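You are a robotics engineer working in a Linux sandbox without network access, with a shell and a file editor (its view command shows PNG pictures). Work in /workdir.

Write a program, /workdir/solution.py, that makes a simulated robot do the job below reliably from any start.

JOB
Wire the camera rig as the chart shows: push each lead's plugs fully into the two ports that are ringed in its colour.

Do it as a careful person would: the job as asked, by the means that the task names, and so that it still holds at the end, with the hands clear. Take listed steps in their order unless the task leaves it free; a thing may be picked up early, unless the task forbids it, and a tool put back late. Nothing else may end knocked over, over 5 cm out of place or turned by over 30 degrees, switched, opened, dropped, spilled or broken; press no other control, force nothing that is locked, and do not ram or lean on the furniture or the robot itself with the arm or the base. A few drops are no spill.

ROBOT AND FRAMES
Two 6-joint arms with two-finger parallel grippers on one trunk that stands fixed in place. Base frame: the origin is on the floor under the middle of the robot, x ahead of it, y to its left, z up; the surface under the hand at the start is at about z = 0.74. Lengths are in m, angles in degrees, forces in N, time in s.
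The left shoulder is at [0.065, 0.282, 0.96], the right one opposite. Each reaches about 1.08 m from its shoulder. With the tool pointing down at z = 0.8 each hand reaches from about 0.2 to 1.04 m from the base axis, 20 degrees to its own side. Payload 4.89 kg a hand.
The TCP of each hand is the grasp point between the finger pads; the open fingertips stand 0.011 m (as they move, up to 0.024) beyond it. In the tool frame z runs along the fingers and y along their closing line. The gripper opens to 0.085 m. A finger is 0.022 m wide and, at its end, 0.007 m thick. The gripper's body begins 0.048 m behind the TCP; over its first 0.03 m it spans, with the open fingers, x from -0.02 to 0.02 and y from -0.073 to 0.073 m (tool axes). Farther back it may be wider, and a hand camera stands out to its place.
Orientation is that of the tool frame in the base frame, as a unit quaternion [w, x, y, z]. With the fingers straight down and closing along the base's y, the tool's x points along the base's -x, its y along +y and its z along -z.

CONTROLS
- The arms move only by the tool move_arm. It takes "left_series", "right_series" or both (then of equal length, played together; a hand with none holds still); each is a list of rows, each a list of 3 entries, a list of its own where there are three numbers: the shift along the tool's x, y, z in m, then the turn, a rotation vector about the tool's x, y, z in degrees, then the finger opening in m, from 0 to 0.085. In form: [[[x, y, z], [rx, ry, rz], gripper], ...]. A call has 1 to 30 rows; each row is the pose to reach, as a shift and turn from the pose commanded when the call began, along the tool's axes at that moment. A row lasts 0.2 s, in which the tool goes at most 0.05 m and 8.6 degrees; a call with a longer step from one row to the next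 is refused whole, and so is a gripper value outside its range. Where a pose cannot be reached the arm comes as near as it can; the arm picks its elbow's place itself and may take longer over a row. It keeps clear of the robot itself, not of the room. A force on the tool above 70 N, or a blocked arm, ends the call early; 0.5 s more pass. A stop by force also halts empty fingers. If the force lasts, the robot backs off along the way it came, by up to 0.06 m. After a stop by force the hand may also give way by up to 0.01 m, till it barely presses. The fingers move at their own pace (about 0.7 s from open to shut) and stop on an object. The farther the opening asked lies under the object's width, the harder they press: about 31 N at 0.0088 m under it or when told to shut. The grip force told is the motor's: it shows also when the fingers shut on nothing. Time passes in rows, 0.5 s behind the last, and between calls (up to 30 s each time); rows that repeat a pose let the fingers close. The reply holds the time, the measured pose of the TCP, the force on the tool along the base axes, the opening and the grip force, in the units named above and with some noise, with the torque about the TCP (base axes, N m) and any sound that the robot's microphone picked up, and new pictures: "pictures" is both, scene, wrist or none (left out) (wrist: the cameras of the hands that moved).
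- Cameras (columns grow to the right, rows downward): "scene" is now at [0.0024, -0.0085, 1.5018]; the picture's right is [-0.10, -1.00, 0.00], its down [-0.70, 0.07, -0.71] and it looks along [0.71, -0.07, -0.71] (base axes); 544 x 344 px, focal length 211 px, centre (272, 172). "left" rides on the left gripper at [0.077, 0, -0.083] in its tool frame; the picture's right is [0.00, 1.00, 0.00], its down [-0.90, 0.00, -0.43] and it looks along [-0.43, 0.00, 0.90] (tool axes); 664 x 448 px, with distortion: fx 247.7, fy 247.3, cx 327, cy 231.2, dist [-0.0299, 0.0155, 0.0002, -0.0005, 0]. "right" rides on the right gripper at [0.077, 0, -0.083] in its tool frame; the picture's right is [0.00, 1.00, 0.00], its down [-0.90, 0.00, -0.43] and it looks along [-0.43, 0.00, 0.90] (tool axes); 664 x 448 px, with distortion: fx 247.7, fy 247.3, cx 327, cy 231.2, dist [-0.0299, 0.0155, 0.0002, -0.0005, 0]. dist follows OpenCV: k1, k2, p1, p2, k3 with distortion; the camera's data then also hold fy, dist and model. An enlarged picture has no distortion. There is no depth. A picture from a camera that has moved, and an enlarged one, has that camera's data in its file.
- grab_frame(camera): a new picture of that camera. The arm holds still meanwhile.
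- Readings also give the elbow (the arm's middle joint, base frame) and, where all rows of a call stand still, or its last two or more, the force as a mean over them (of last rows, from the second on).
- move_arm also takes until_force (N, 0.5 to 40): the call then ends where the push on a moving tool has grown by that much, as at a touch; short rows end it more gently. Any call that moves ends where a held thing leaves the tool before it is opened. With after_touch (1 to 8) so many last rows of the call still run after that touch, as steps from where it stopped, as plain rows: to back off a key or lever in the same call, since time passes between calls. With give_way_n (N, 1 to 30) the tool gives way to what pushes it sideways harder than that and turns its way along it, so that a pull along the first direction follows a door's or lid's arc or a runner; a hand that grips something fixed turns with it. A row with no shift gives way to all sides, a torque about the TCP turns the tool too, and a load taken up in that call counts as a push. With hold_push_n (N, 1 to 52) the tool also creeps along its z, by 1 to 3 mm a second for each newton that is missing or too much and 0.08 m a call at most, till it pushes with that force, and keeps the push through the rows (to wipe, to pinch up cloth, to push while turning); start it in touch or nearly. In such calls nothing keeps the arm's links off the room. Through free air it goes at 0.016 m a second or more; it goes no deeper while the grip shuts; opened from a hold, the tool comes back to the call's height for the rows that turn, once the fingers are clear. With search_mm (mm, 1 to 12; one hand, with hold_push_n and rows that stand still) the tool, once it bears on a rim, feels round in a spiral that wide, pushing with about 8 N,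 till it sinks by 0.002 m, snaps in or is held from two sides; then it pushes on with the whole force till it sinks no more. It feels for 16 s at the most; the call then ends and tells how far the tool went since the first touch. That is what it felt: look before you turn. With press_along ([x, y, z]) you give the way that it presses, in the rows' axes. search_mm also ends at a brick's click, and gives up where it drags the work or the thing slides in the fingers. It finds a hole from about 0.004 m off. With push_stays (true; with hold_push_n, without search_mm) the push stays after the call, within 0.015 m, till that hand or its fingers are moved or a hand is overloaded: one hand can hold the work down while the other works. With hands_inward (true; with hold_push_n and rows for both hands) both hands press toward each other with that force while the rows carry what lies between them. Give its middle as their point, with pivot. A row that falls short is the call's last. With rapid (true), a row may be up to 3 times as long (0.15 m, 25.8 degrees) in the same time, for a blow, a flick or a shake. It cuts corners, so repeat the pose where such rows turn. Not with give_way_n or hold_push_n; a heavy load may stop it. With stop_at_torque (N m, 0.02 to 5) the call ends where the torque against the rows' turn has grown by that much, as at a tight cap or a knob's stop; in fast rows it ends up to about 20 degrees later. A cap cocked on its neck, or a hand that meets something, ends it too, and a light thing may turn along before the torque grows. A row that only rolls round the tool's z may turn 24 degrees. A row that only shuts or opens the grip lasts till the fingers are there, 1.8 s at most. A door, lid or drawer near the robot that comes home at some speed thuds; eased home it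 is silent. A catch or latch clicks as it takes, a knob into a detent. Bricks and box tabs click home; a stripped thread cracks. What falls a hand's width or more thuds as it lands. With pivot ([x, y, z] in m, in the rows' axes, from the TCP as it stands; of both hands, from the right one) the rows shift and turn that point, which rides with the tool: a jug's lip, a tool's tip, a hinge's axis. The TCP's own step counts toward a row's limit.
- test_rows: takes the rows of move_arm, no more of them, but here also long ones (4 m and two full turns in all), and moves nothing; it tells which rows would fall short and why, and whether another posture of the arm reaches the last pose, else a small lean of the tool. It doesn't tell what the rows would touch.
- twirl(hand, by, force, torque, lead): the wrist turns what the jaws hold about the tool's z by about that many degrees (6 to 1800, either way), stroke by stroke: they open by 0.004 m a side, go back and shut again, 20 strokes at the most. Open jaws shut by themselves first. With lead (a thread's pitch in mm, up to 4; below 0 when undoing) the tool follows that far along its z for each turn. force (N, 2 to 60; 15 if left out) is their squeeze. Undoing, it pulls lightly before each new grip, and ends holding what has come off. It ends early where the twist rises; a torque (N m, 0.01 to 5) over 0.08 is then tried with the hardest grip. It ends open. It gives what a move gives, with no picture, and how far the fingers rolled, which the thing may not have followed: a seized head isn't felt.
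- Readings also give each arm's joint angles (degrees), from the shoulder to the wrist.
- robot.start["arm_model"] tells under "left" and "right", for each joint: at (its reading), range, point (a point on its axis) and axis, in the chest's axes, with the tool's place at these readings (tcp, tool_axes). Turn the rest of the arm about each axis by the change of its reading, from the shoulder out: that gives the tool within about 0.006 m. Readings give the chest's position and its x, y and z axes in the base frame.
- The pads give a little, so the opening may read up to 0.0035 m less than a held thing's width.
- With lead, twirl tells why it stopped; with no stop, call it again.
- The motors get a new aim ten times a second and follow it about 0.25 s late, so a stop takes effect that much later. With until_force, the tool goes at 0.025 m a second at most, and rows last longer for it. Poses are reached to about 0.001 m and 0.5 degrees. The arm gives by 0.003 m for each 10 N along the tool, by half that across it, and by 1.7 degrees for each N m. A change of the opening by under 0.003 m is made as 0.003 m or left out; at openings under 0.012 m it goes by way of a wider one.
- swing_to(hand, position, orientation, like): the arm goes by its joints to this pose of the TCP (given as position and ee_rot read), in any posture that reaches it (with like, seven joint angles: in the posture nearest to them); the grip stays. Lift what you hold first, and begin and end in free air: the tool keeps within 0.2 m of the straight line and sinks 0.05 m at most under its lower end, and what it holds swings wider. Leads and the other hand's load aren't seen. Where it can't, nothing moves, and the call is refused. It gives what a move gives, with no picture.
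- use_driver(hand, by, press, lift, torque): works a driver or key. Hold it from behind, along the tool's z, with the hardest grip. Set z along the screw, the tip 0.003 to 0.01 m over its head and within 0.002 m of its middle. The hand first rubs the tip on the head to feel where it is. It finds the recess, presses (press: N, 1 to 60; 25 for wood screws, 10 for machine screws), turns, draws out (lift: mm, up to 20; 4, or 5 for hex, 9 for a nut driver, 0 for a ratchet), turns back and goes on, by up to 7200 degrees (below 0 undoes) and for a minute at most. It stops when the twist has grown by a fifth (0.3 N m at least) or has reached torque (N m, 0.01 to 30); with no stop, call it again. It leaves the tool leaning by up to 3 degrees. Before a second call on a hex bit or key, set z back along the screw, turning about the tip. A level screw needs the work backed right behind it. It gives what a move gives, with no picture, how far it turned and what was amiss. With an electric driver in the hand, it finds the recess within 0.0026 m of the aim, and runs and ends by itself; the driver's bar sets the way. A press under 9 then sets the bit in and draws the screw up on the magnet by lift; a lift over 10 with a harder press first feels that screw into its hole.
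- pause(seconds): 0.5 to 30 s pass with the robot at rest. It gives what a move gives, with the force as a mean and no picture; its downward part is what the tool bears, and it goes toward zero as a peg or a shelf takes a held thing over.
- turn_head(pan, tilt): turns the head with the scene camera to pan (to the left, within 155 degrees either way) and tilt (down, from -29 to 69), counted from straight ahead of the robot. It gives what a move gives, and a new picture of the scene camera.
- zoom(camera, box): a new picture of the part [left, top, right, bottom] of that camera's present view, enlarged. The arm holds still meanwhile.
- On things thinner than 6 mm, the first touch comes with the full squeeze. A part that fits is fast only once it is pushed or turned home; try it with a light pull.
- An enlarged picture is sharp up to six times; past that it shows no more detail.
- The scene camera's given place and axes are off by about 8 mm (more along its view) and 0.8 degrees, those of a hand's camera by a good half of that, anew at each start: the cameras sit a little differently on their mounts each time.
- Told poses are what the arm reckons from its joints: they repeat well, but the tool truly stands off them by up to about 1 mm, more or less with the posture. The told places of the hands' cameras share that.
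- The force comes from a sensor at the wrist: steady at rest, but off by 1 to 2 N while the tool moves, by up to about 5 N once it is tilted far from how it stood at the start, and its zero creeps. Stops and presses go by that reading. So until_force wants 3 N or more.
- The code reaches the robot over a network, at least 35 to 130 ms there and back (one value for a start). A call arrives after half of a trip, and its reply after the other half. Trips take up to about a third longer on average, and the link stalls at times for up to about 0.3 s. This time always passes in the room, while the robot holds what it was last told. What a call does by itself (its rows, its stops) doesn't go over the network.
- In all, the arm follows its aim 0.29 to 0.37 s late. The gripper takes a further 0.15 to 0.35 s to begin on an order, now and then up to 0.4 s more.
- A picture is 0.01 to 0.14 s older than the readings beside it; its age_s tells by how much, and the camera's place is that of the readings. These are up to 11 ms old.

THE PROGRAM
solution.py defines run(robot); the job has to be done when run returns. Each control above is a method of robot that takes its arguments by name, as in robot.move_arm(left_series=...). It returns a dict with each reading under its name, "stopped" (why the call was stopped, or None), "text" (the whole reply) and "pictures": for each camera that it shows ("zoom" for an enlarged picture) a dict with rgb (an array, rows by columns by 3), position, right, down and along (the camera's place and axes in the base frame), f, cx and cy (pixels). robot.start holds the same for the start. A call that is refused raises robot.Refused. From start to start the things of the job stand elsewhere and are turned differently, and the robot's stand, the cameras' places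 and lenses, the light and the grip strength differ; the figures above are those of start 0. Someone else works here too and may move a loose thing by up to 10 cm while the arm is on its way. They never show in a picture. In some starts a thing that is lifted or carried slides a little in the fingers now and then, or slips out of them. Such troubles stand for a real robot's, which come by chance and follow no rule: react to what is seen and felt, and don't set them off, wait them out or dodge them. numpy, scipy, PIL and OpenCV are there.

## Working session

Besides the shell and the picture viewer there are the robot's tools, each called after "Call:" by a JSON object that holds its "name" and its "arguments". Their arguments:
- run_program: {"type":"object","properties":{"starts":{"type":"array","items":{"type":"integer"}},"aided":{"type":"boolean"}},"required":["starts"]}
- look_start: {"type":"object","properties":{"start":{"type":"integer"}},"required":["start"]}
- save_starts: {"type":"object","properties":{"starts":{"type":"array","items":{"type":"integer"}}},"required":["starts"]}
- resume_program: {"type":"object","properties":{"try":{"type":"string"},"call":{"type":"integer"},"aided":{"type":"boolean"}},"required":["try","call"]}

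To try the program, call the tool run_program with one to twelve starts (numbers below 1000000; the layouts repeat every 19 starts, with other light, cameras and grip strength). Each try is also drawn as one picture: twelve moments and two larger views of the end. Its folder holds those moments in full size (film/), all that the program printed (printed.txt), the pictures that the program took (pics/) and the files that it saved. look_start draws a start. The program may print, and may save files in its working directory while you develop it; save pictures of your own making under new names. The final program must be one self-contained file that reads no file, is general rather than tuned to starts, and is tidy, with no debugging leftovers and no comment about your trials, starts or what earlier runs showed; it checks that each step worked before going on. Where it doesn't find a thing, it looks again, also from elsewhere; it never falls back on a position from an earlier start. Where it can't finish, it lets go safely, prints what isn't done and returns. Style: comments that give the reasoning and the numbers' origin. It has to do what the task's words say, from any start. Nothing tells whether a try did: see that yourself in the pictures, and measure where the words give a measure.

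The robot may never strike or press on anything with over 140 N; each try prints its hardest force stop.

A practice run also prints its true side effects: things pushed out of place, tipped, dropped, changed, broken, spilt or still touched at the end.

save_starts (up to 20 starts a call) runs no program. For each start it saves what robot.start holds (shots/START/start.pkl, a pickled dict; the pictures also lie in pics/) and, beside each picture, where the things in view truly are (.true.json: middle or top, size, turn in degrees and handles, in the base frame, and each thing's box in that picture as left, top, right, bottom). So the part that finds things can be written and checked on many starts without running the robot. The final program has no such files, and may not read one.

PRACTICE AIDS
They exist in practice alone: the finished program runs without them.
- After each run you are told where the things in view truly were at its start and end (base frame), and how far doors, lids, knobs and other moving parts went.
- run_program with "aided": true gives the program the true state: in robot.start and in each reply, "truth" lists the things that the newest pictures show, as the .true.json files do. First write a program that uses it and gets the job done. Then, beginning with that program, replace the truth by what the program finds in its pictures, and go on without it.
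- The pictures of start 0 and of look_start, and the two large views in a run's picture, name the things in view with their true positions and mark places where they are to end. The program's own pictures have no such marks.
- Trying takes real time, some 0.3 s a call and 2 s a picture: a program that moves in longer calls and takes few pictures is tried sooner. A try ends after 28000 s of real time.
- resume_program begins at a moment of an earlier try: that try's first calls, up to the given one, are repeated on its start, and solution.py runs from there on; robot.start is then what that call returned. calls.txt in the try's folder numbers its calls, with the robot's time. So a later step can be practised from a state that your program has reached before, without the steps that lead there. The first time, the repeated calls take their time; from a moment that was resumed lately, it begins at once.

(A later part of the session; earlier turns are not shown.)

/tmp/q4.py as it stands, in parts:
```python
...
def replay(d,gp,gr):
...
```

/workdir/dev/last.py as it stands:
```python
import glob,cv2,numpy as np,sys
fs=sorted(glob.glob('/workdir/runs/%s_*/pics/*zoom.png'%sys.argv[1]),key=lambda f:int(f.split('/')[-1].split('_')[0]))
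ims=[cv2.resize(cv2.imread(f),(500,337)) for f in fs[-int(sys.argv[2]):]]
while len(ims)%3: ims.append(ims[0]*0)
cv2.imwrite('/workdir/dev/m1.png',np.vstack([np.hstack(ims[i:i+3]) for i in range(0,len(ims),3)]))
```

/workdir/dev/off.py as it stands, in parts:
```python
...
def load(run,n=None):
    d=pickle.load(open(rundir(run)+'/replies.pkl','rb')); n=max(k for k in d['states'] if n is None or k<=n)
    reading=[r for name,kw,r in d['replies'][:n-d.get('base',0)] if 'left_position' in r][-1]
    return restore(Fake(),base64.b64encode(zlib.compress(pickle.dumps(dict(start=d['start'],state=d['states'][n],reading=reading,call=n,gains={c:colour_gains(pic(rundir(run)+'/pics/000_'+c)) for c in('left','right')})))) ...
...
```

View /workdir/dev/m1.png

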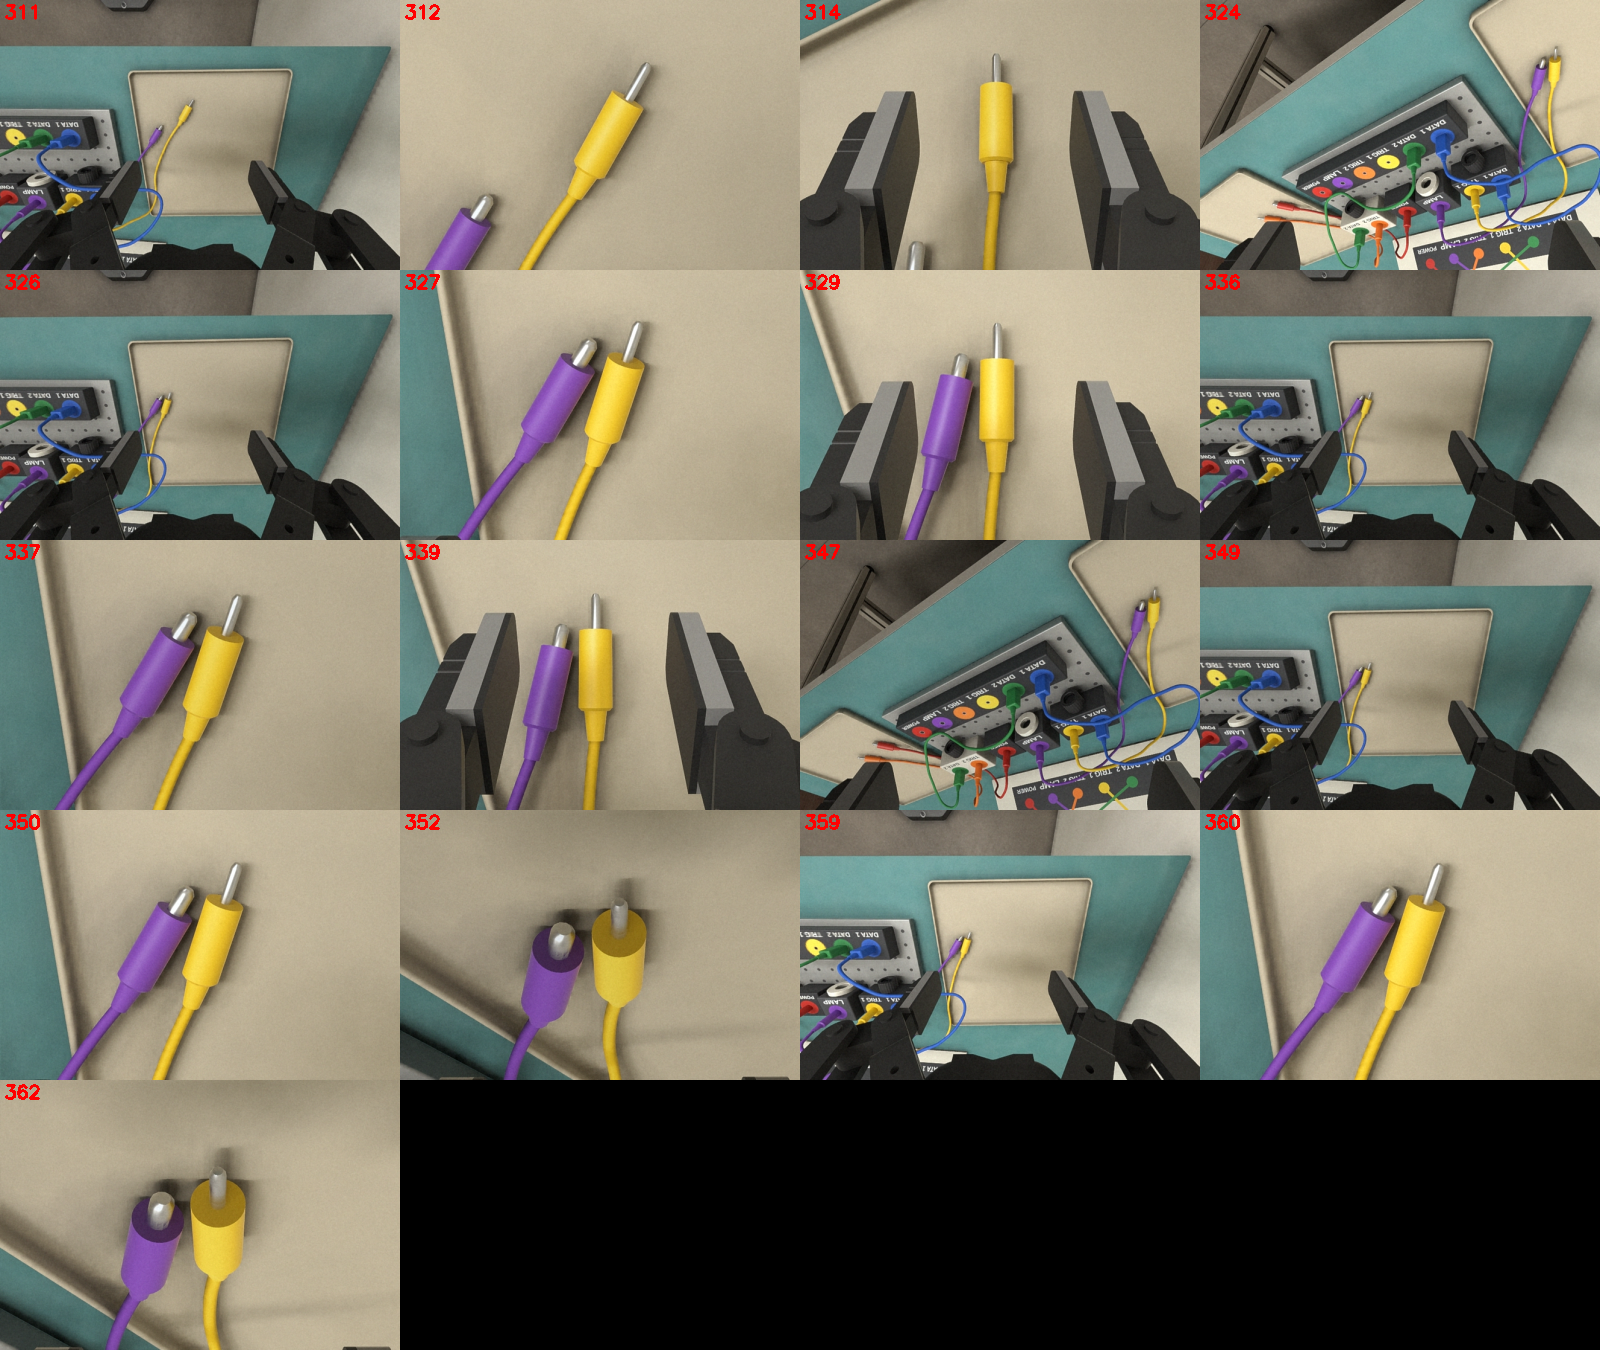

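```bash
cd /workdir && cat > dev/replay.py <<'E'
# python3 dev/replay.py RUNDIR from to camera box...: replays calls from..to with a zoom after each
import pickle,sys
d=pickle.load(open('/workdir/runs/%s/replies.pkl'%sys.argv[1],'rb')); b=d.get('base',0)
calls=[(n,kw) for n,kw,r in d['replies'][int(sys.argv[2])-1-b:int(sys.argv[3])-b] if n=='move_arm']
open('/workdir/solution.py','w').write('''
CALLS=%r
def run(robot):
    for n,kw in CALLS:
        x=robot.move_arm(**kw); s='left' if 'left_series' in kw else 'right'
        print(x['clock'],s,x[s+'_position'],x[s+'_wrist_force'],x[s+'_finger_gap'],(x['stopped'] or '')[:20],[l for l in x['text'].split('\\n') if 'heard' in l])
        robot.zoom(camera=%r,box=%r)
'''%(calls,sys.argv[4],[int(v) for v in sys.argv[5:9]]))
E
python3 dev/replay.py 046_start2048 315 322 left 160 150 500 380
```

```text
(no output)
```

Call:
{"name": "resume_program", "arguments": {"try": "046_start2048", "call": 314}}

```text
start 2048: the program ran to its end; ended at 471 s after 16 calls; force stops 0; side effects: none; picture: runs/047_start2048/film.png
truly, at the start (base frame, m): blue lead middle [0.749, 0.478, 0.746]; blue plug middle [0.632, 0.496, 0.75], turned -89.0 degrees; blue plug middle [0.632, 0.457, 0.75], turned -89.0 degrees; yellow lead middle [0.751, 0.396, 0.746]; yellow plug middle [0.63, 0.414, 0.75], turned -89.0 degrees; yellow plug middle [0.631, 0.374, 0.75], turned -89.0 degrees; purple lead middle [0.752, 0.314, 0.746]; purple plug middle [0.634, 0.332, 0.75], turned -89.0 degrees; purple plug middle [0.634, 0.292, 0.75], turned -89.0 degrees; red lead middle [0.767, -0.185, 0.746]; red plug middle [0.648, -0.172, 0.75], turned -86.0 degrees; red plug middle [0.65, -0.212, 0.75], turned -87.0 degrees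; orange lead middle [0.772, -0.266, 0.746]; orange plug middle [0.651, -0.254, 0.75], turned -86.0 degrees; orange plug middle [0.653, -0.294, 0.75], turned -87.0 degrees; green lead middle [0.776, -0.349, 0.746]
truly, at the end (base frame, m): blue lead middle [0.753, 0.25, 0.846]; blue plug middle [0.681, 0.17, 0.794], turned -90.0 degrees; blue plug middle [0.796, 0.195, 0.807], turned -90.0 degrees; yellow lead middle [0.824, 0.24, 0.79]; yellow plug middle [0.688, 0.315, 0.75], turned -112.0 degrees; yellow plug middle [0.795, 0.151, 0.804], turned -91.0 degrees; purple lead middle [0.813, 0.192, 0.793]; purple plug middle [0.688, 0.298, 0.751], turned -135.0 degrees; purple plug middle [0.795, 0.092, 0.812], turned -90.0 degrees; red lead middle [0.822, -0.072, 0.788]; red plug middle [0.795, 0.027, 0.8], turned -92.0 degrees; red plug middle [0.701, -0.179, 0.751], turned -49.0 degrees; orange lead middle [0.829, -0.126, 0.786]; orange plug middle [0.794, -0.033, 0.804], turned -91.0 degrees; orange plug middle [0.717, -0.243, 0.75], turned -50.0 degrees; green lead middle [0.719, -0.012, 0.825]
460.3 left [0.6738, 0.3374, 0.8138] [-0.1, -0.9, 0.5] 0.0184  []
461.7 left [0.6615, 0.3442, 0.7856] [0.0, -1.0, 0.4] 0.0184  []
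463.6 left [0.6616, 0.3441, 0.7677] [-0.6, -0.9, 3.5] 0.0184  []
464.6 left [0.6615, 0.3441, 0.7677] [0.0, -0.8, 1.0] 0.0184  []
466.1 left [0.6616, 0.3442, 0.7677] [-0.1, -1.1, 0.3] 0.0  []
467.5 left [0.6616, 0.3442, 0.7677] [0.0, -1.0, 0.3] 0.0189  []
468.9 left [0.6616, 0.3443, 0.7976] [0.2, -0.9, 0.1] 0.0189  []
470.5 left [0.678, 0.335, 0.8902] [0.1, -1.3, -0.1] 0.0189  []
```

```bash
cd /workdir && python3 dev/last.py 047 8
```

```text
(no output)
```

View /workdir/dev/m1.png

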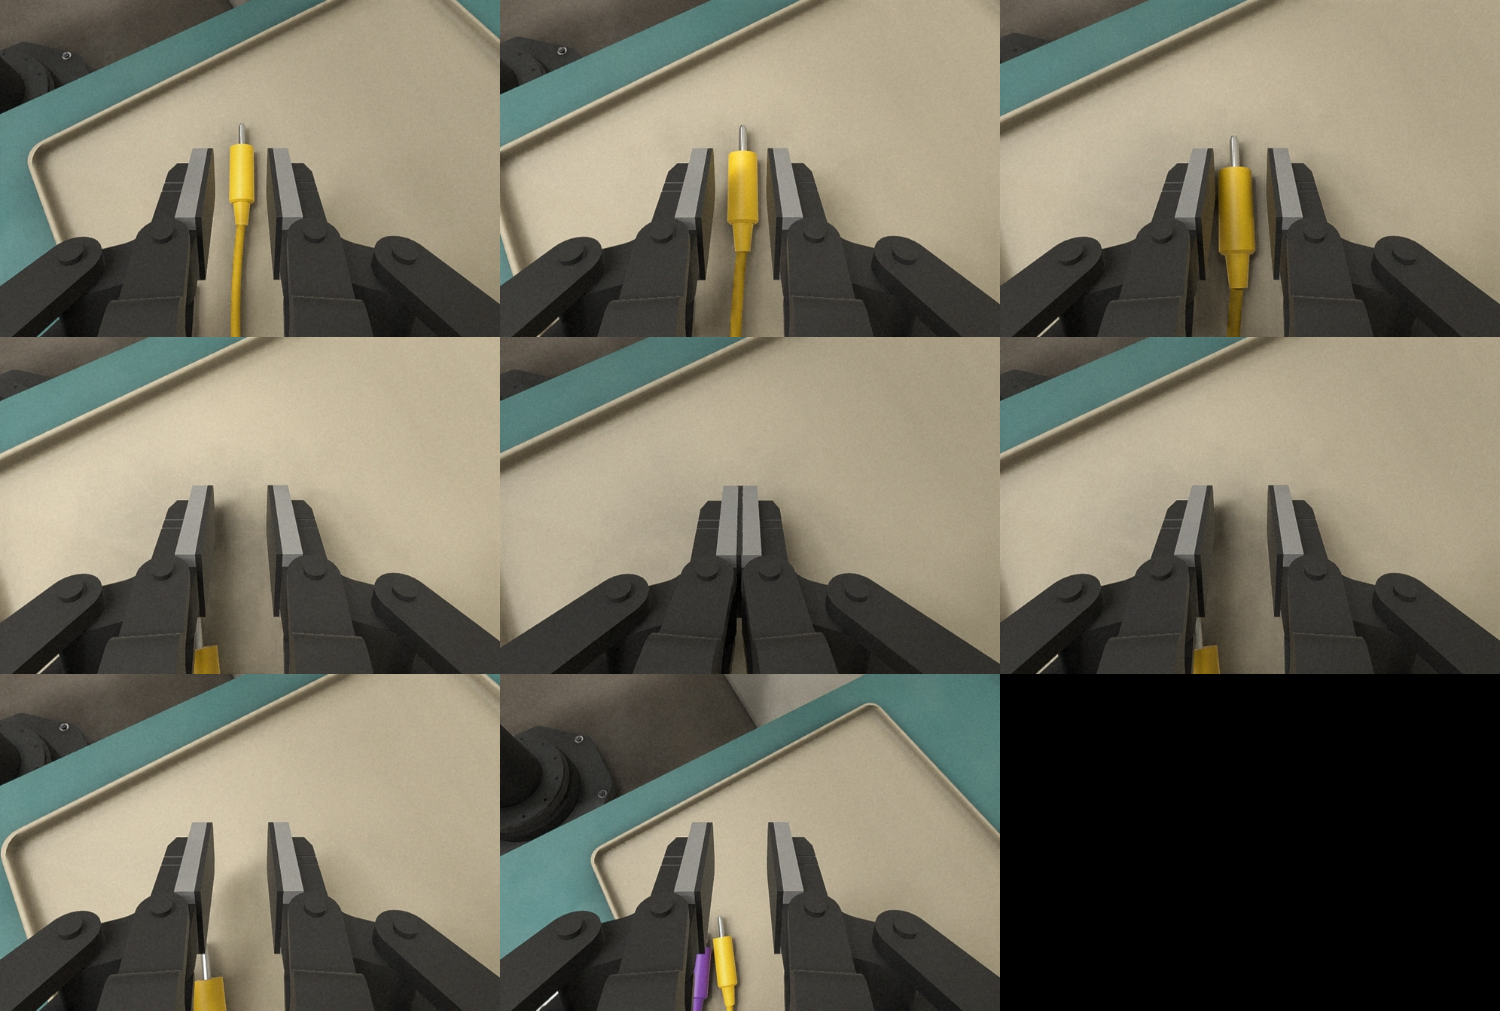

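```bash
cd /workdir && ls && wc -l src/*.py && cat src/a_head.py && cat src/c_motion.py
```

```text
build.py
dev
pics
runs
shots
solution.py
src
src_bak_023
src_bak_028
src_bak_040
start0
  155 src/a_head.py
  560 src/b_vision.py
  327 src/c_motion.py
  580 src/d_job.py
  164 src/e_run.py
 1786 total
"""Wire the camera rig: each lead goes into the two ports that are ringed in its colour.

The plugs lie flat and the ports face up, so a plug is taken by a corner of the pads with the
tool leaning about 45 degrees one way, and pushed in with the tool leaning as much the other way.
Such a grip lets the plug swivel under a side load of 2 to 3 N. That rules out feeling for the
hole, so the plug is aimed by sight: the holding hand's camera and the idle hand's camera, a
quarter turn apart, both see the plug and the rings, and so tell where the one is over the other.

The back row (the devices) is wired first and the front row (the hub) last, because the hand
reaches over the hub to get at the devices.

Lengths are in m, angles in degrees, forces in N.
"""
import itertools

import cv2
import numpy as np
from scipy.optimize import least_squares
from scipy.spatial.transform import Rotation
from scipy.stats import theilslopes

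# The teal mat's red, green and blue in a picture without a colour cast. It serves as a grey card.
MAT_COLOUR = np.array([0.708, 1.0, 0.946])

# Hue range and least saturation of each colour. With the cast taken out, the hues lie at about 5,
# 23, 46, 128, 222 and 276; glare takes orange up to 32 and yellow up to 60. The beige trays
# (saturation 0.25) and the mat (hue 171) set the limits for yellow and for green.
COLOURS = {
    "red": (-14, 13, 0.48),
    "orange": (14, 35, 0.50),
    "yellow": (37, 66, 0.48),
    "green": (95, 149, 0.33),
    "blue": (207, 243, 0.40),
    "purple": (252, 310, 0.30),
}
MAT = (150, 200, 0.15)

# The plugs, as measured in enlarged pictures: width and thickness of the body (equal where it is
# round), width and length of the metal tip. Behind the body a boot tapers to the cord.
PLUGS = {
    "blue": (0.016, 0.012, 0.012, 0.009),
    "green": (0.016, 0.012, 0.012, 0.009),
    "yellow": (0.012, 0.012, 0.0035, 0.014),
    "orange": (0.012, 0.012, 0.0035, 0.014),
    "purple": (0.012, 0.012, 0.0055, 0.010),
    "red": (0.012, 0.012, 0.0055, 0.010),
}
BODY = 0.027
BOOT = 0.010

# The rig, as measured in pictures, in its own frame: origin amid the hub's rings, x toward the
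# devices, y along the hub. The ports themselves are measured anew at each start.
RING_RADIUS = 0.015
HUB_HEIGHT = 0.0405                                        # of the hub's top over the table
RIG_BOXES = np.array([
    [[-0.041, -0.164, -0.05], [0.142, 0.164, -0.028]],     # plate
    [[-0.031, -0.132, -0.05], [0.019, 0.132, 0.0]],        # hub
    [[0.084, -0.158, -0.05], [0.132, 0.158, 0.012]],       # devices
    [[0.076, 0.005, -0.05], [0.132, 0.058, 0.018]],        # lamp
    [[0.064, 0.098, -0.05], [0.132, 0.130, 0.008]],        # lenses
    [[0.064, -0.130, -0.05], [0.132, -0.098, 0.008]],
])
CHART_FOOT = 0.165      # the chart stands no nearer than this behind the hub's rings,
CHART_LEAN = 0.33       # leans back by this much for each m of height
CHART_HEIGHT = 0.27     # and is this high

# The far corner of a nearly shut pad in the tool frame (half a finger's width, and the 0.024 m
# that the tips stand beyond the TCP), and how far behind the body's face the pads take a plug:
# from 0.016 m on, the pads' other corner stays off the port's face.
PAD_X, PAD_Z = 0.011, 0.0235
GRIP_BACK = 0.019
FULLY_OPEN = 0.085

RIM_HEIGHT = 0.012      # of the trays' rims over the table, as measured; their floors lie at 0.004
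TABLE_GUESS = 0.74      # from the task; serves only until the rings are measured
UP = np.array([0.0, 0.0, 1.0])
TOOL_DOWN = np.diag([-1.0, 1.0, -1.0])


class Setback(Exception):
    """A step did not work; the message says what was seen or felt."""


# ---------------------------------------------------------------- geometry

def unit(v):
    return v / np.linalg.norm(v, axis=-1, keepdims=True)


def turn(axis, degrees):
    return cv2.Rodrigues(np.asarray(axis, float) * np.radians(degrees))[0]


def heading(v):
    return np.degrees(np.arctan2(v[1], v[0]))


def tool_axes(yaw, lean):
    """The tool pointing down, leant toward +x by `lean`, then turned about the vertical."""
    return turn(UP, yaw) @ turn([0, 1, 0], -lean) @ TOOL_DOWN


class Pose:
    """A rigid placement: position p and axes R (as columns)."""

    def __init__(self, p=(0.0, 0.0, 0.0), R=np.eye(3)):
        self.p, self.R = np.array(p, float), np.array(R, float)

    @staticmethod
    def of(step):
        """From a shift and a rotation vector in radians."""
        return Pose(step[:3], cv2.Rodrigues(np.array(step[3:6], float))[0])

    def __matmul__(self, other):
        return Pose(self.p + self.R @ other.p, self.R @ other.R)

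    def inverse(self):
        return Pose(-self.R.T @ self.p, self.R.T)

    def place(self, points):
        return np.asarray(points) @ self.R.T + self.p

    def local(self, points):
        return (np.asarray(points) - self.p) @ self.R

    def shifted(self, shift):
        return Pose(self.p + shift, self.R)

    def step_to(self, other):
        """The shift and rotation vector, in this pose's axes, that lead to the other pose."""
        return np.r_[self.local(other.p), Rotation.from_matrix(self.R.T @ other.R).as_rotvec()]

    def gap_to(self, other):
        """Distance and angle to the other pose."""
        step = self.step_to(other)
        return np.linalg.norm(step[:3]), np.degrees(np.linalg.norm(step[3:]))

    def toward(self, other, share):
        return self @ Pose.of(self.step_to(other) * share)


def box_distance(points, low, high):
    """Signed distance of points from a box that lies along the axes."""
    beyond = np.maximum(low - points, points - high)
    return np.linalg.norm(np.maximum(beyond, 0), axis=-1) + np.minimum(beyond.max(-1), 0)


def circle(radius, count):
    angles = np.arange(count) * 2 * np.pi / count
    return radius * np.c_[np.cos(angles), np.sin(angles), np.zeros(count)]


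def around(point, reach):
    """The corners of a box that reaches so far from a point."""
    return point + reach * np.array(list(itertools.product((-1, 1), repeat=3)))


# ---------------------------------------------------------------- arms and room

class Arm:
    """Reach and bulk of one arm, elbow up and wrist as at the start, from the robot's model."""

    def __init__(self, side, reading):
        model = reading["arm_model"][side]
        points = np.array(model["point"]) + reading["chest position"]
        across, roll = np.array(model["axis"])[[1, 6]]
        wrist = points[6] + roll * ((points[5] - points[6]) @ roll)
        self.base = points[0]
        self.upper = np.linalg.norm(np.cross(points[3] - points[1], across))
        self.fore = np.linalg.norm(np.cross(points[4] - points[3], across))
        self.offset = (wrist - self.base) @ across
        self.link = np.linalg.norm(wrist - points[5])
        self.hand = np.linalg.norm(np.add(model["tcp"], reading["chest position"]) - wrist)
        # A nearly straight arm follows badly, so the elbow keeps a bend of 18 degrees.
        self.span = abs(self.upper + self.fore * np.exp(1j * np.radians(18)))

    def balls(self, tool, gap):
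        """Balls (x, y, z, radius) that fill hand, wrist and forearm; None if out of reach."""
        wrist = tool.p - self.hand * tool.R[:, 2]
        out = wrist - self.base
        azimuth = np.arctan2(out[1], out[0]) - np.arcsin(self.offset / max(np.hypot(*out[:2]), 0.2))
        ahead = np.array([np.cos(azimuth), np.sin(azimuth), 0])
        across = np.array([-ahead[1], ahead[0], 0])
        link = np.cross(tool.R[:, 2], across)
        # The wrist keeps 20 degrees off its dead centre, and the last joint as far off its stop.
        if np.linalg.norm(link) < 0.34 or unit(link) @ tool.R[:, 0] > 0.9:
            return None
        knuckle = wrist - self.link * unit(link)
        end = knuckle - self.offset * across
        span = np.linalg.norm(end - self.base)
        if not 0.25 < span < self.span:
            return None
        rise = (np.arctan2(end[2] - self.base[2], (end - self.base) @ ahead)
                + np.arccos((self.upper ** 2 + span ** 2 - self.fore ** 2) / (2 * self.upper * span)))
        elbow = self.base + self.upper * (np.cos(rise) * ahead + np.sin(rise) * UP)
        joints = [wrist + 0.02 * unit(link), knuckle, (knuckle + end) / 2, end,
                  *(end + share * (elbow - end) for share in (0.2, 0.4, 0.6))]
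        # The gripper, as the task gives it and as the other hand's camera shows it.
        half, tip = gap / 2, PAD_Z - 0.0125 * (gap / FULLY_OPEN) ** 2
        pad = [[edge * (PAD_X - size), half + size, tip - up, size]
               for edge in (-1, 1) for up, size in ((0.004, 0.004), (0.015, 0.005), (0.027, 0.0065))]
        finger = np.array([*pad, [0, half + 0.012, tip - 0.045, 0.016],
                           [0, half / 2 + 0.030, -0.045, 0.020], [0, 0.052, -0.065, 0.021]])
        body = [[0, 0, -0.075, 0.030], [0, 0, -0.125, 0.042], [0, 0, -0.18, 0.045]]
        camera = [[0.08, 0, -0.098, 0.018], [0.05, 0, -0.115, 0.014]]
        block = [[-0.041, y, z, 0.016] for y in (-0.006, 0.006) for z in (-0.098, -0.113)]   # opposite it
        gripper = np.r_[finger, finger * [1, -1, 1, 1], body, camera, block]
        return np.r_[np.c_[tool.place(gripper[:, :3]), gripper[:, 3]],
                     np.c_[joints, np.full(len(joints), 0.052)]]


class Room:
    """What the arms have to keep off: table, rig, standing plugs, chart and walls."""

    def __init__(self, rig):
        self.rig = rig
        self.frame = rig.pose           # chart and table stay where they are if the rig is moved
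        self.sides = {}                 # by hand: a point of the table's side edge, and its normal

    def see_side(self, view, side):
        """Find the table's edge on that side, and take it for a wall unless the floor shows there."""
        sign = 1 if side == "left" else -1
        along, out = np.arange(-0.15, 0.12, 0.01), np.arange(0.3, 1.0, 0.004)
        cells = np.stack(np.meshgrid(along, sign * out, [-HUB_HEIGHT], indexing="ij"), -1)[:, :, 0]
        pixels = view.project(self.frame.place(cells))
        mat, light = sample(view.mask("mat"), pixels) > 0.5, sample(view.hsv, pixels)[..., 2]
        mat = cv2.morphologyEx(mat.astype(np.uint8), cv2.MORPH_OPEN, np.ones((1, 5)))
        ends = np.array([(x, out[row > 0][-1]) for x, row in zip(along, mat) if row.any()])
        if len(ends) >= 8:
            slope, end = theilslopes(ends[:, 1], ends[:, 0])[:2]
            normal = unit(np.array([-np.clip(slope, -0.15, 0.15), sign, 0]))
            beyond = light[(out > end + 0.04) & view.shows(pixels)]
            note("side", side, end, len(beyond), np.median(beyond) / np.median(light[mat > 0]))  #DEV
            # The floor is darker than the mat, and a wall lighter.
            if len(beyond) < 20 or np.median(beyond) > 0.9 * np.median(light[mat > 0]):
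                self.sides[side] = self.frame.place([0, sign * end, 0]), self.frame.R @ normal

    def clearance(self, balls, others=None):
        """The least distance of the balls from the room, and from other balls."""
        points = balls[:, :3]
        standing = [self.rig.ports[key] + [[-0.008, -0.009, 0], [0.008, 0.009, BODY + BOOT + 0.005]]
                    for key in self.rig.plugged]
        boxes = np.array([*RIG_BOXES, *standing])
        on_rig = box_distance(self.rig.pose.local(points)[:, None], boxes[:, 0], boxes[:, 1]).min(1)
        level = self.frame.local(points) + HUB_HEIGHT * UP
        upright = level - np.outer(CHART_LEAN * level[:, 2], [1, 0, 0])
        chart = 0.95 * box_distance(upright, [CHART_FOOT, -0.28, -1], [1, 0.28, CHART_HEIGHT])
        walls = [(point - points) @ normal + 0.01 for point, normal in self.sides.values()]
        least = np.min(np.min([level[:, 2], on_rig, chart, *walls], 0) - balls[:, 3])
        if others is None:
            return least
        apart = np.linalg.norm(points[:, None] - others[:, :3], axis=2) - balls[:, 3:] - others[:, 3]
        return min(least, apart.min() - 0.02)


def spread(path, shift, angle):
    """Poses along a path of straight legs, no more than `shift` and `angle` apart."""
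    poses = [path[0]]
    for start, end in zip(path, path[1:]):
        count = max(1, int(np.ceil(np.max(np.divide(start.gap_to(end), (shift, angle))))))
        step = start.step_to(end)
        poses += [start @ Pose.of(step * (n + 1) / count) for n in range(count)]
    return poses


class Hand:
    """One hand: its readings, its camera, and the moves that take it round the room."""

    MARGIN = 0.012      # kept from the room on the way; the aim is cut short by less at corners

    def __init__(self, robot, side):
        self.robot, self.side = robot, side
        self.sign = 1 if side == "left" else -1
        self.arm = Arm(side, robot.start)
        self.read(robot.start)
        self.aim = self.pose                # rows count from the commanded pose, so it is kept
        self.opening = min(self.gap, FULLY_OPEN)
        self.mount = self.pose.inverse() @ camera_pose(robot.start["pictures"][side])
        self.mount_error = Pose()
        self.gains = colour_gains(robot.start["pictures"][side])
        self.plug = self.held = None        # what it holds, and that plug's pose in the tool frame
        self.trail = []                     # the way by which that plug came to the rig
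        self.stopped = self.cut_short = False       # the last move: by a force, or for any reason
        self.popped = False                 # whether a plug was heard to come out of its port
        self.room = self.other = None

    def read(self, reply):
        w, x, y, z = reply[self.side + "_ee_rot"]
        self.pose = Pose(reply[self.side + "_position"], Rotation.from_quat([x, y, z, w]).as_matrix())
        self.force = np.array(reply[self.side + "_wrist_force"])
        self.gap = reply[self.side + "_finger_gap"]

    def send(self, poses, opening=None, **options):
        """One call with these poses as its rows."""
        self.opening = self.opening if opening is None else float(opening)
        steps = [self.aim.step_to(pose) for pose in poses]
        rows = [[step[:3].tolist(), np.degrees(step[3:]).tolist(), self.opening] for step in steps]
        try:
            reply = self.robot.move_arm(**{self.side + "_series": rows}, **options)
        except self.robot.Refused as refusal:
            raise Setback(f"a move was refused: {refusal}") from None
        self.read(reply)
        self.other.read(reply)
        self.stopped = bool(reply["stopped"])
        self.popped |= "pop" in reply["text"]
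        self.cut_short = self.stopped or "out of reach" in reply["text"]
        if "on the row's line" in reply["text"]:
            line = spread([self.aim, *poses], 0.0002, 1)
            self.aim = min(line, key=lambda pose: np.linalg.norm(pose.p - self.pose.p))
        else:
            self.aim = self.pose if self.cut_short else poses[-1]
        told(self, reply, poses)  #DEV
        return reply

    def follow(self, path, opening=None, speed=0.23, **options):
        """Go along the path with an even start and stop. True if the move ran to its end."""
        ticks = 4                           # a row is made of up to this many fine steps
        fine = spread([self.aim, *path], speed * 0.2 / ticks, min(8.2, speed * 100) / ticks)
        ramp = [1, 2, 3] if speed < 0.1 else [2]
        while len(fine) > 1:
            count = min(len(fine) - 1, ticks * 20)
            sizes = []
            while sum(sizes) < count:
                ends = [ramp[n] for n in (len(sizes),) if n < len(ramp)]
                left = count - sum(sizes)
                ends += [size for n, size in enumerate(ramp) if left <= sum(ramp[:n + 1])]
                sizes.append(min(left, ticks, *ends))
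            rows = [fine[n] for n in np.cumsum(sizes)]
            self.send(rows + rows[-1:] * (count == len(fine) - 1), opening, **options)
            if self.cut_short:
                return False
            fine = fine[count:]
        # The kept aim drifts off the commanded pose by about 1 mm a move. At rest in free air the
        # hand's pose tells where that is, to about as much, so the two are averaged.
        if "until_force" not in options:
            self.aim = self.aim.toward(self.pose, 0.5)
        return True

    def room_for(self, tool, gap):
        """How far the bare arm would keep off the room in that pose; -1 if it is out of reach."""
        balls = self.arm.balls(tool, gap)
        return -1 if balls is None else self.room.clearance(balls)

    def clearance(self, tool, gap):
        """The same with what the hand holds, and off the other arm too."""
        balls = self.arm.balls(tool, gap)
        if balls is None:
            return -1
        if self.plug:
            along = np.outer([self.plug.tip - 0.003, -0.006, -0.014, -0.022, -0.033], UP)
            load = np.c_[(tool @ self.held).place(along), [0.004, 0.008, 0.008, 0.008, 0.004]]
            balls = np.r_[balls, load]
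        return self.room.clearance(balls, self.other.arm.balls(self.other.pose, self.other.gap))

    def routes(self, goal):
        """Ways to the goal: straight, then ever higher, then round by the robot's side."""
        start = self.aim
        yield [goal]
        for back, rises in ((0, (0, 0.015, 0.03, 0.05, 0.08, 0.12)), (0.08, (0.03, 0.1)), (0.2, (0.1,))):
            for rise, share in itertools.product(rises, (0.35, 0)):
                level = max(start.p[2], goal.p[2]) + rise
                first, last = start.toward(goal, share), start.toward(goal, 0.7 if back else 1)
                yield [pose.shifted([-back, 0, level - pose.p[2]]) for pose in (first, last)] + [goal]

    def route(self, goal, gap):
        """The first route that keeps the margin, or as much of it as its ends do."""
        at_start, at_goal = self.clearance(self.aim, gap), self.clearance(goal, gap)
        if at_goal < 0:
            return None

        def clear(pose, gain):
            allowed = min(at_end - 0.001 + gain * np.linalg.norm(pose.p - end.p)
                          for at_end, end in ((at_start, self.aim), (at_goal, goal)))
            return self.clearance(pose, gap) >= min(self.MARGIN, allowed)

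        return next((path for gain in (0.2, 0) for path in self.routes(goal)
                     if all(clear(pose, gain) for pose in spread([self.aim, *path], 0.015, 5))), None)

    def move(self, path, opening=None, **options):
        """Follow the path, and check that the hand still has its plug. True if it got there.

        With a plug it goes slowly, so that the cord does not fling the lead's other plug.
        """
        arrived = self.follow(path, opening, 0.09 if self.plug else 0.23, **options)
        self.check_grip()
        return arrived

    def lost_plug(self):
        return self.plug and self.gap < self.plug.thickness - 0.003

    def check_grip(self):
        if self.lost_plug():
            self.plug = None
            raise Setback("the plug slipped from the fingers")

    def go(self, goal, opening=None, **options):
        """Go to the goal by a clear route; the other hand makes way if it has to."""
        if np.all(np.less(self.aim.gap_to(goal), (0.002, 1))):
            return
        for first in (True, False):
            path = self.route(goal, max(self.gap, self.opening, opening or 0))
            if path and self.move(path, opening, **options):
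                return
            if path and self.stopped:
                raise Setback("something held the hand back on its way")
            if not (first and not self.other.plug and self.other.park()):
                raise Setback("the hand has no clear way")

    def feel_to(self, goal):
        """Go to the goal, but stop if a cord catches the hand: 8 N pull a plug out or drag the rig.

        The sensor's zero moves by up to 0.1 N for each degree of turn, so it goes 16 at a time.
        """
        path = self.route(goal, self.gap) or [goal]
        for pose in spread([self.aim, *path], 1, 16)[1:]:
            before = self.force
            self.go(pose, until_force=4.5)
            note("  feel %.1f" % np.linalg.norm(self.force - before))  #DEV
            if np.linalg.norm(self.force - before) > 3.5:
                raise Setback("something held the hand back on its way")

    def back_out(self):
        """Leave the leads by going back along the fingers, then up to 0.03 m over their loops.

        A loop that has caught on the block under the gripper comes off that way; a turn pulls it.
        """
        for back in (0.05, 0.025, 0):
            first = self.aim.shifted(-back * self.aim.R[:, 2])
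            rise = self.room.rig.table() + 0.15 - first.p[2]
            path = [first, first.shifted(UP * rise)]
            if rise > 0 and all(self.clearance(pose, self.gap) > 0.005 for pose in path):
                self.follow(path)
                return

    def lower(self, goal):
        """Go down to the goal, or to a touch; gives how far above the goal the hand stands.

        What the arm now stands off its aim sideways is taken out on the way.
        """
        miss = (self.pose.p - self.aim.p) * [1, 1, 0]
        self.follow([goal.shifted(-miss)], speed=0.05, until_force=4)
        return self.pose.p[2] - goal.p[2]

    def ease_off(self):
        """Take the push off, by aiming for where the hand stands."""
        self.send([self.aim.toward(self.pose, 0.5), self.pose, self.pose])

    def let_go(self, opening, away):
        """Open the fingers where they are, then move away by that shift."""
        self.send([self.aim], opening)
        self.plug = None
        self.follow([self.aim.shifted(away)])

    def home(self):
        """A pose high up and to the hand's own side, from which its camera sees the rig."""
        return Pose([0.49, self.room.frame.p[1] + self.sign * 0.22, 1.03], tool_axes(-self.sign * 35, 28))

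    def park(self):
        """Go home if the hand is not there and the way is clear. True if it went."""
        path = self.aim.gap_to(self.home())[0] > 0.01 and self.route(self.home(), FULLY_OPEN)
        return bool(path) and self.follow(path, FULLY_OPEN)

    def viewpoint(self, target, yaw, lean, distance):
        """The tool pose from which the camera sees the target 8 degrees off its picture's middle,
        on the side away from the fingers."""
        axes = tool_axes(yaw, lean)
        sight = axes @ self.mount.R @ turn([1, 0, 0], 8)[:, 2]
        return Pose(target - distance * sight - axes @ self.mount.p, axes)

    def look(self, points=None):
        """An enlarged picture that takes in the points; without points, the whole picture."""
        lens = self.robot.start["pictures"][self.side]
        size = np.array(lens["rgb"].shape[1::-1])
        low, high = np.zeros(2), size
        if points is not None:
            seen = (self.pose @ self.mount @ self.mount_error).local(points)
            uv = seen[:, :2] / np.maximum(seen[:, 2:], 0.01) * lens["f"] + [lens["cx"], lens["cy"]]
            half = size / 2 * np.clip(np.max(np.ptp(uv, axis=0) / size), 1 / 6, 1)  # sharp up to 6 times
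            middle = np.clip((uv.min(0) + uv.max(0)) / 2, half, size - half)
            low, high = middle - half, middle + half
        reply = self.robot.zoom(camera=self.side, box=[int(round(v)) for v in (*low, *high)])
        return View(reply["pictures"]["zoom"], self.side, self.gains, self.mount_error)
```

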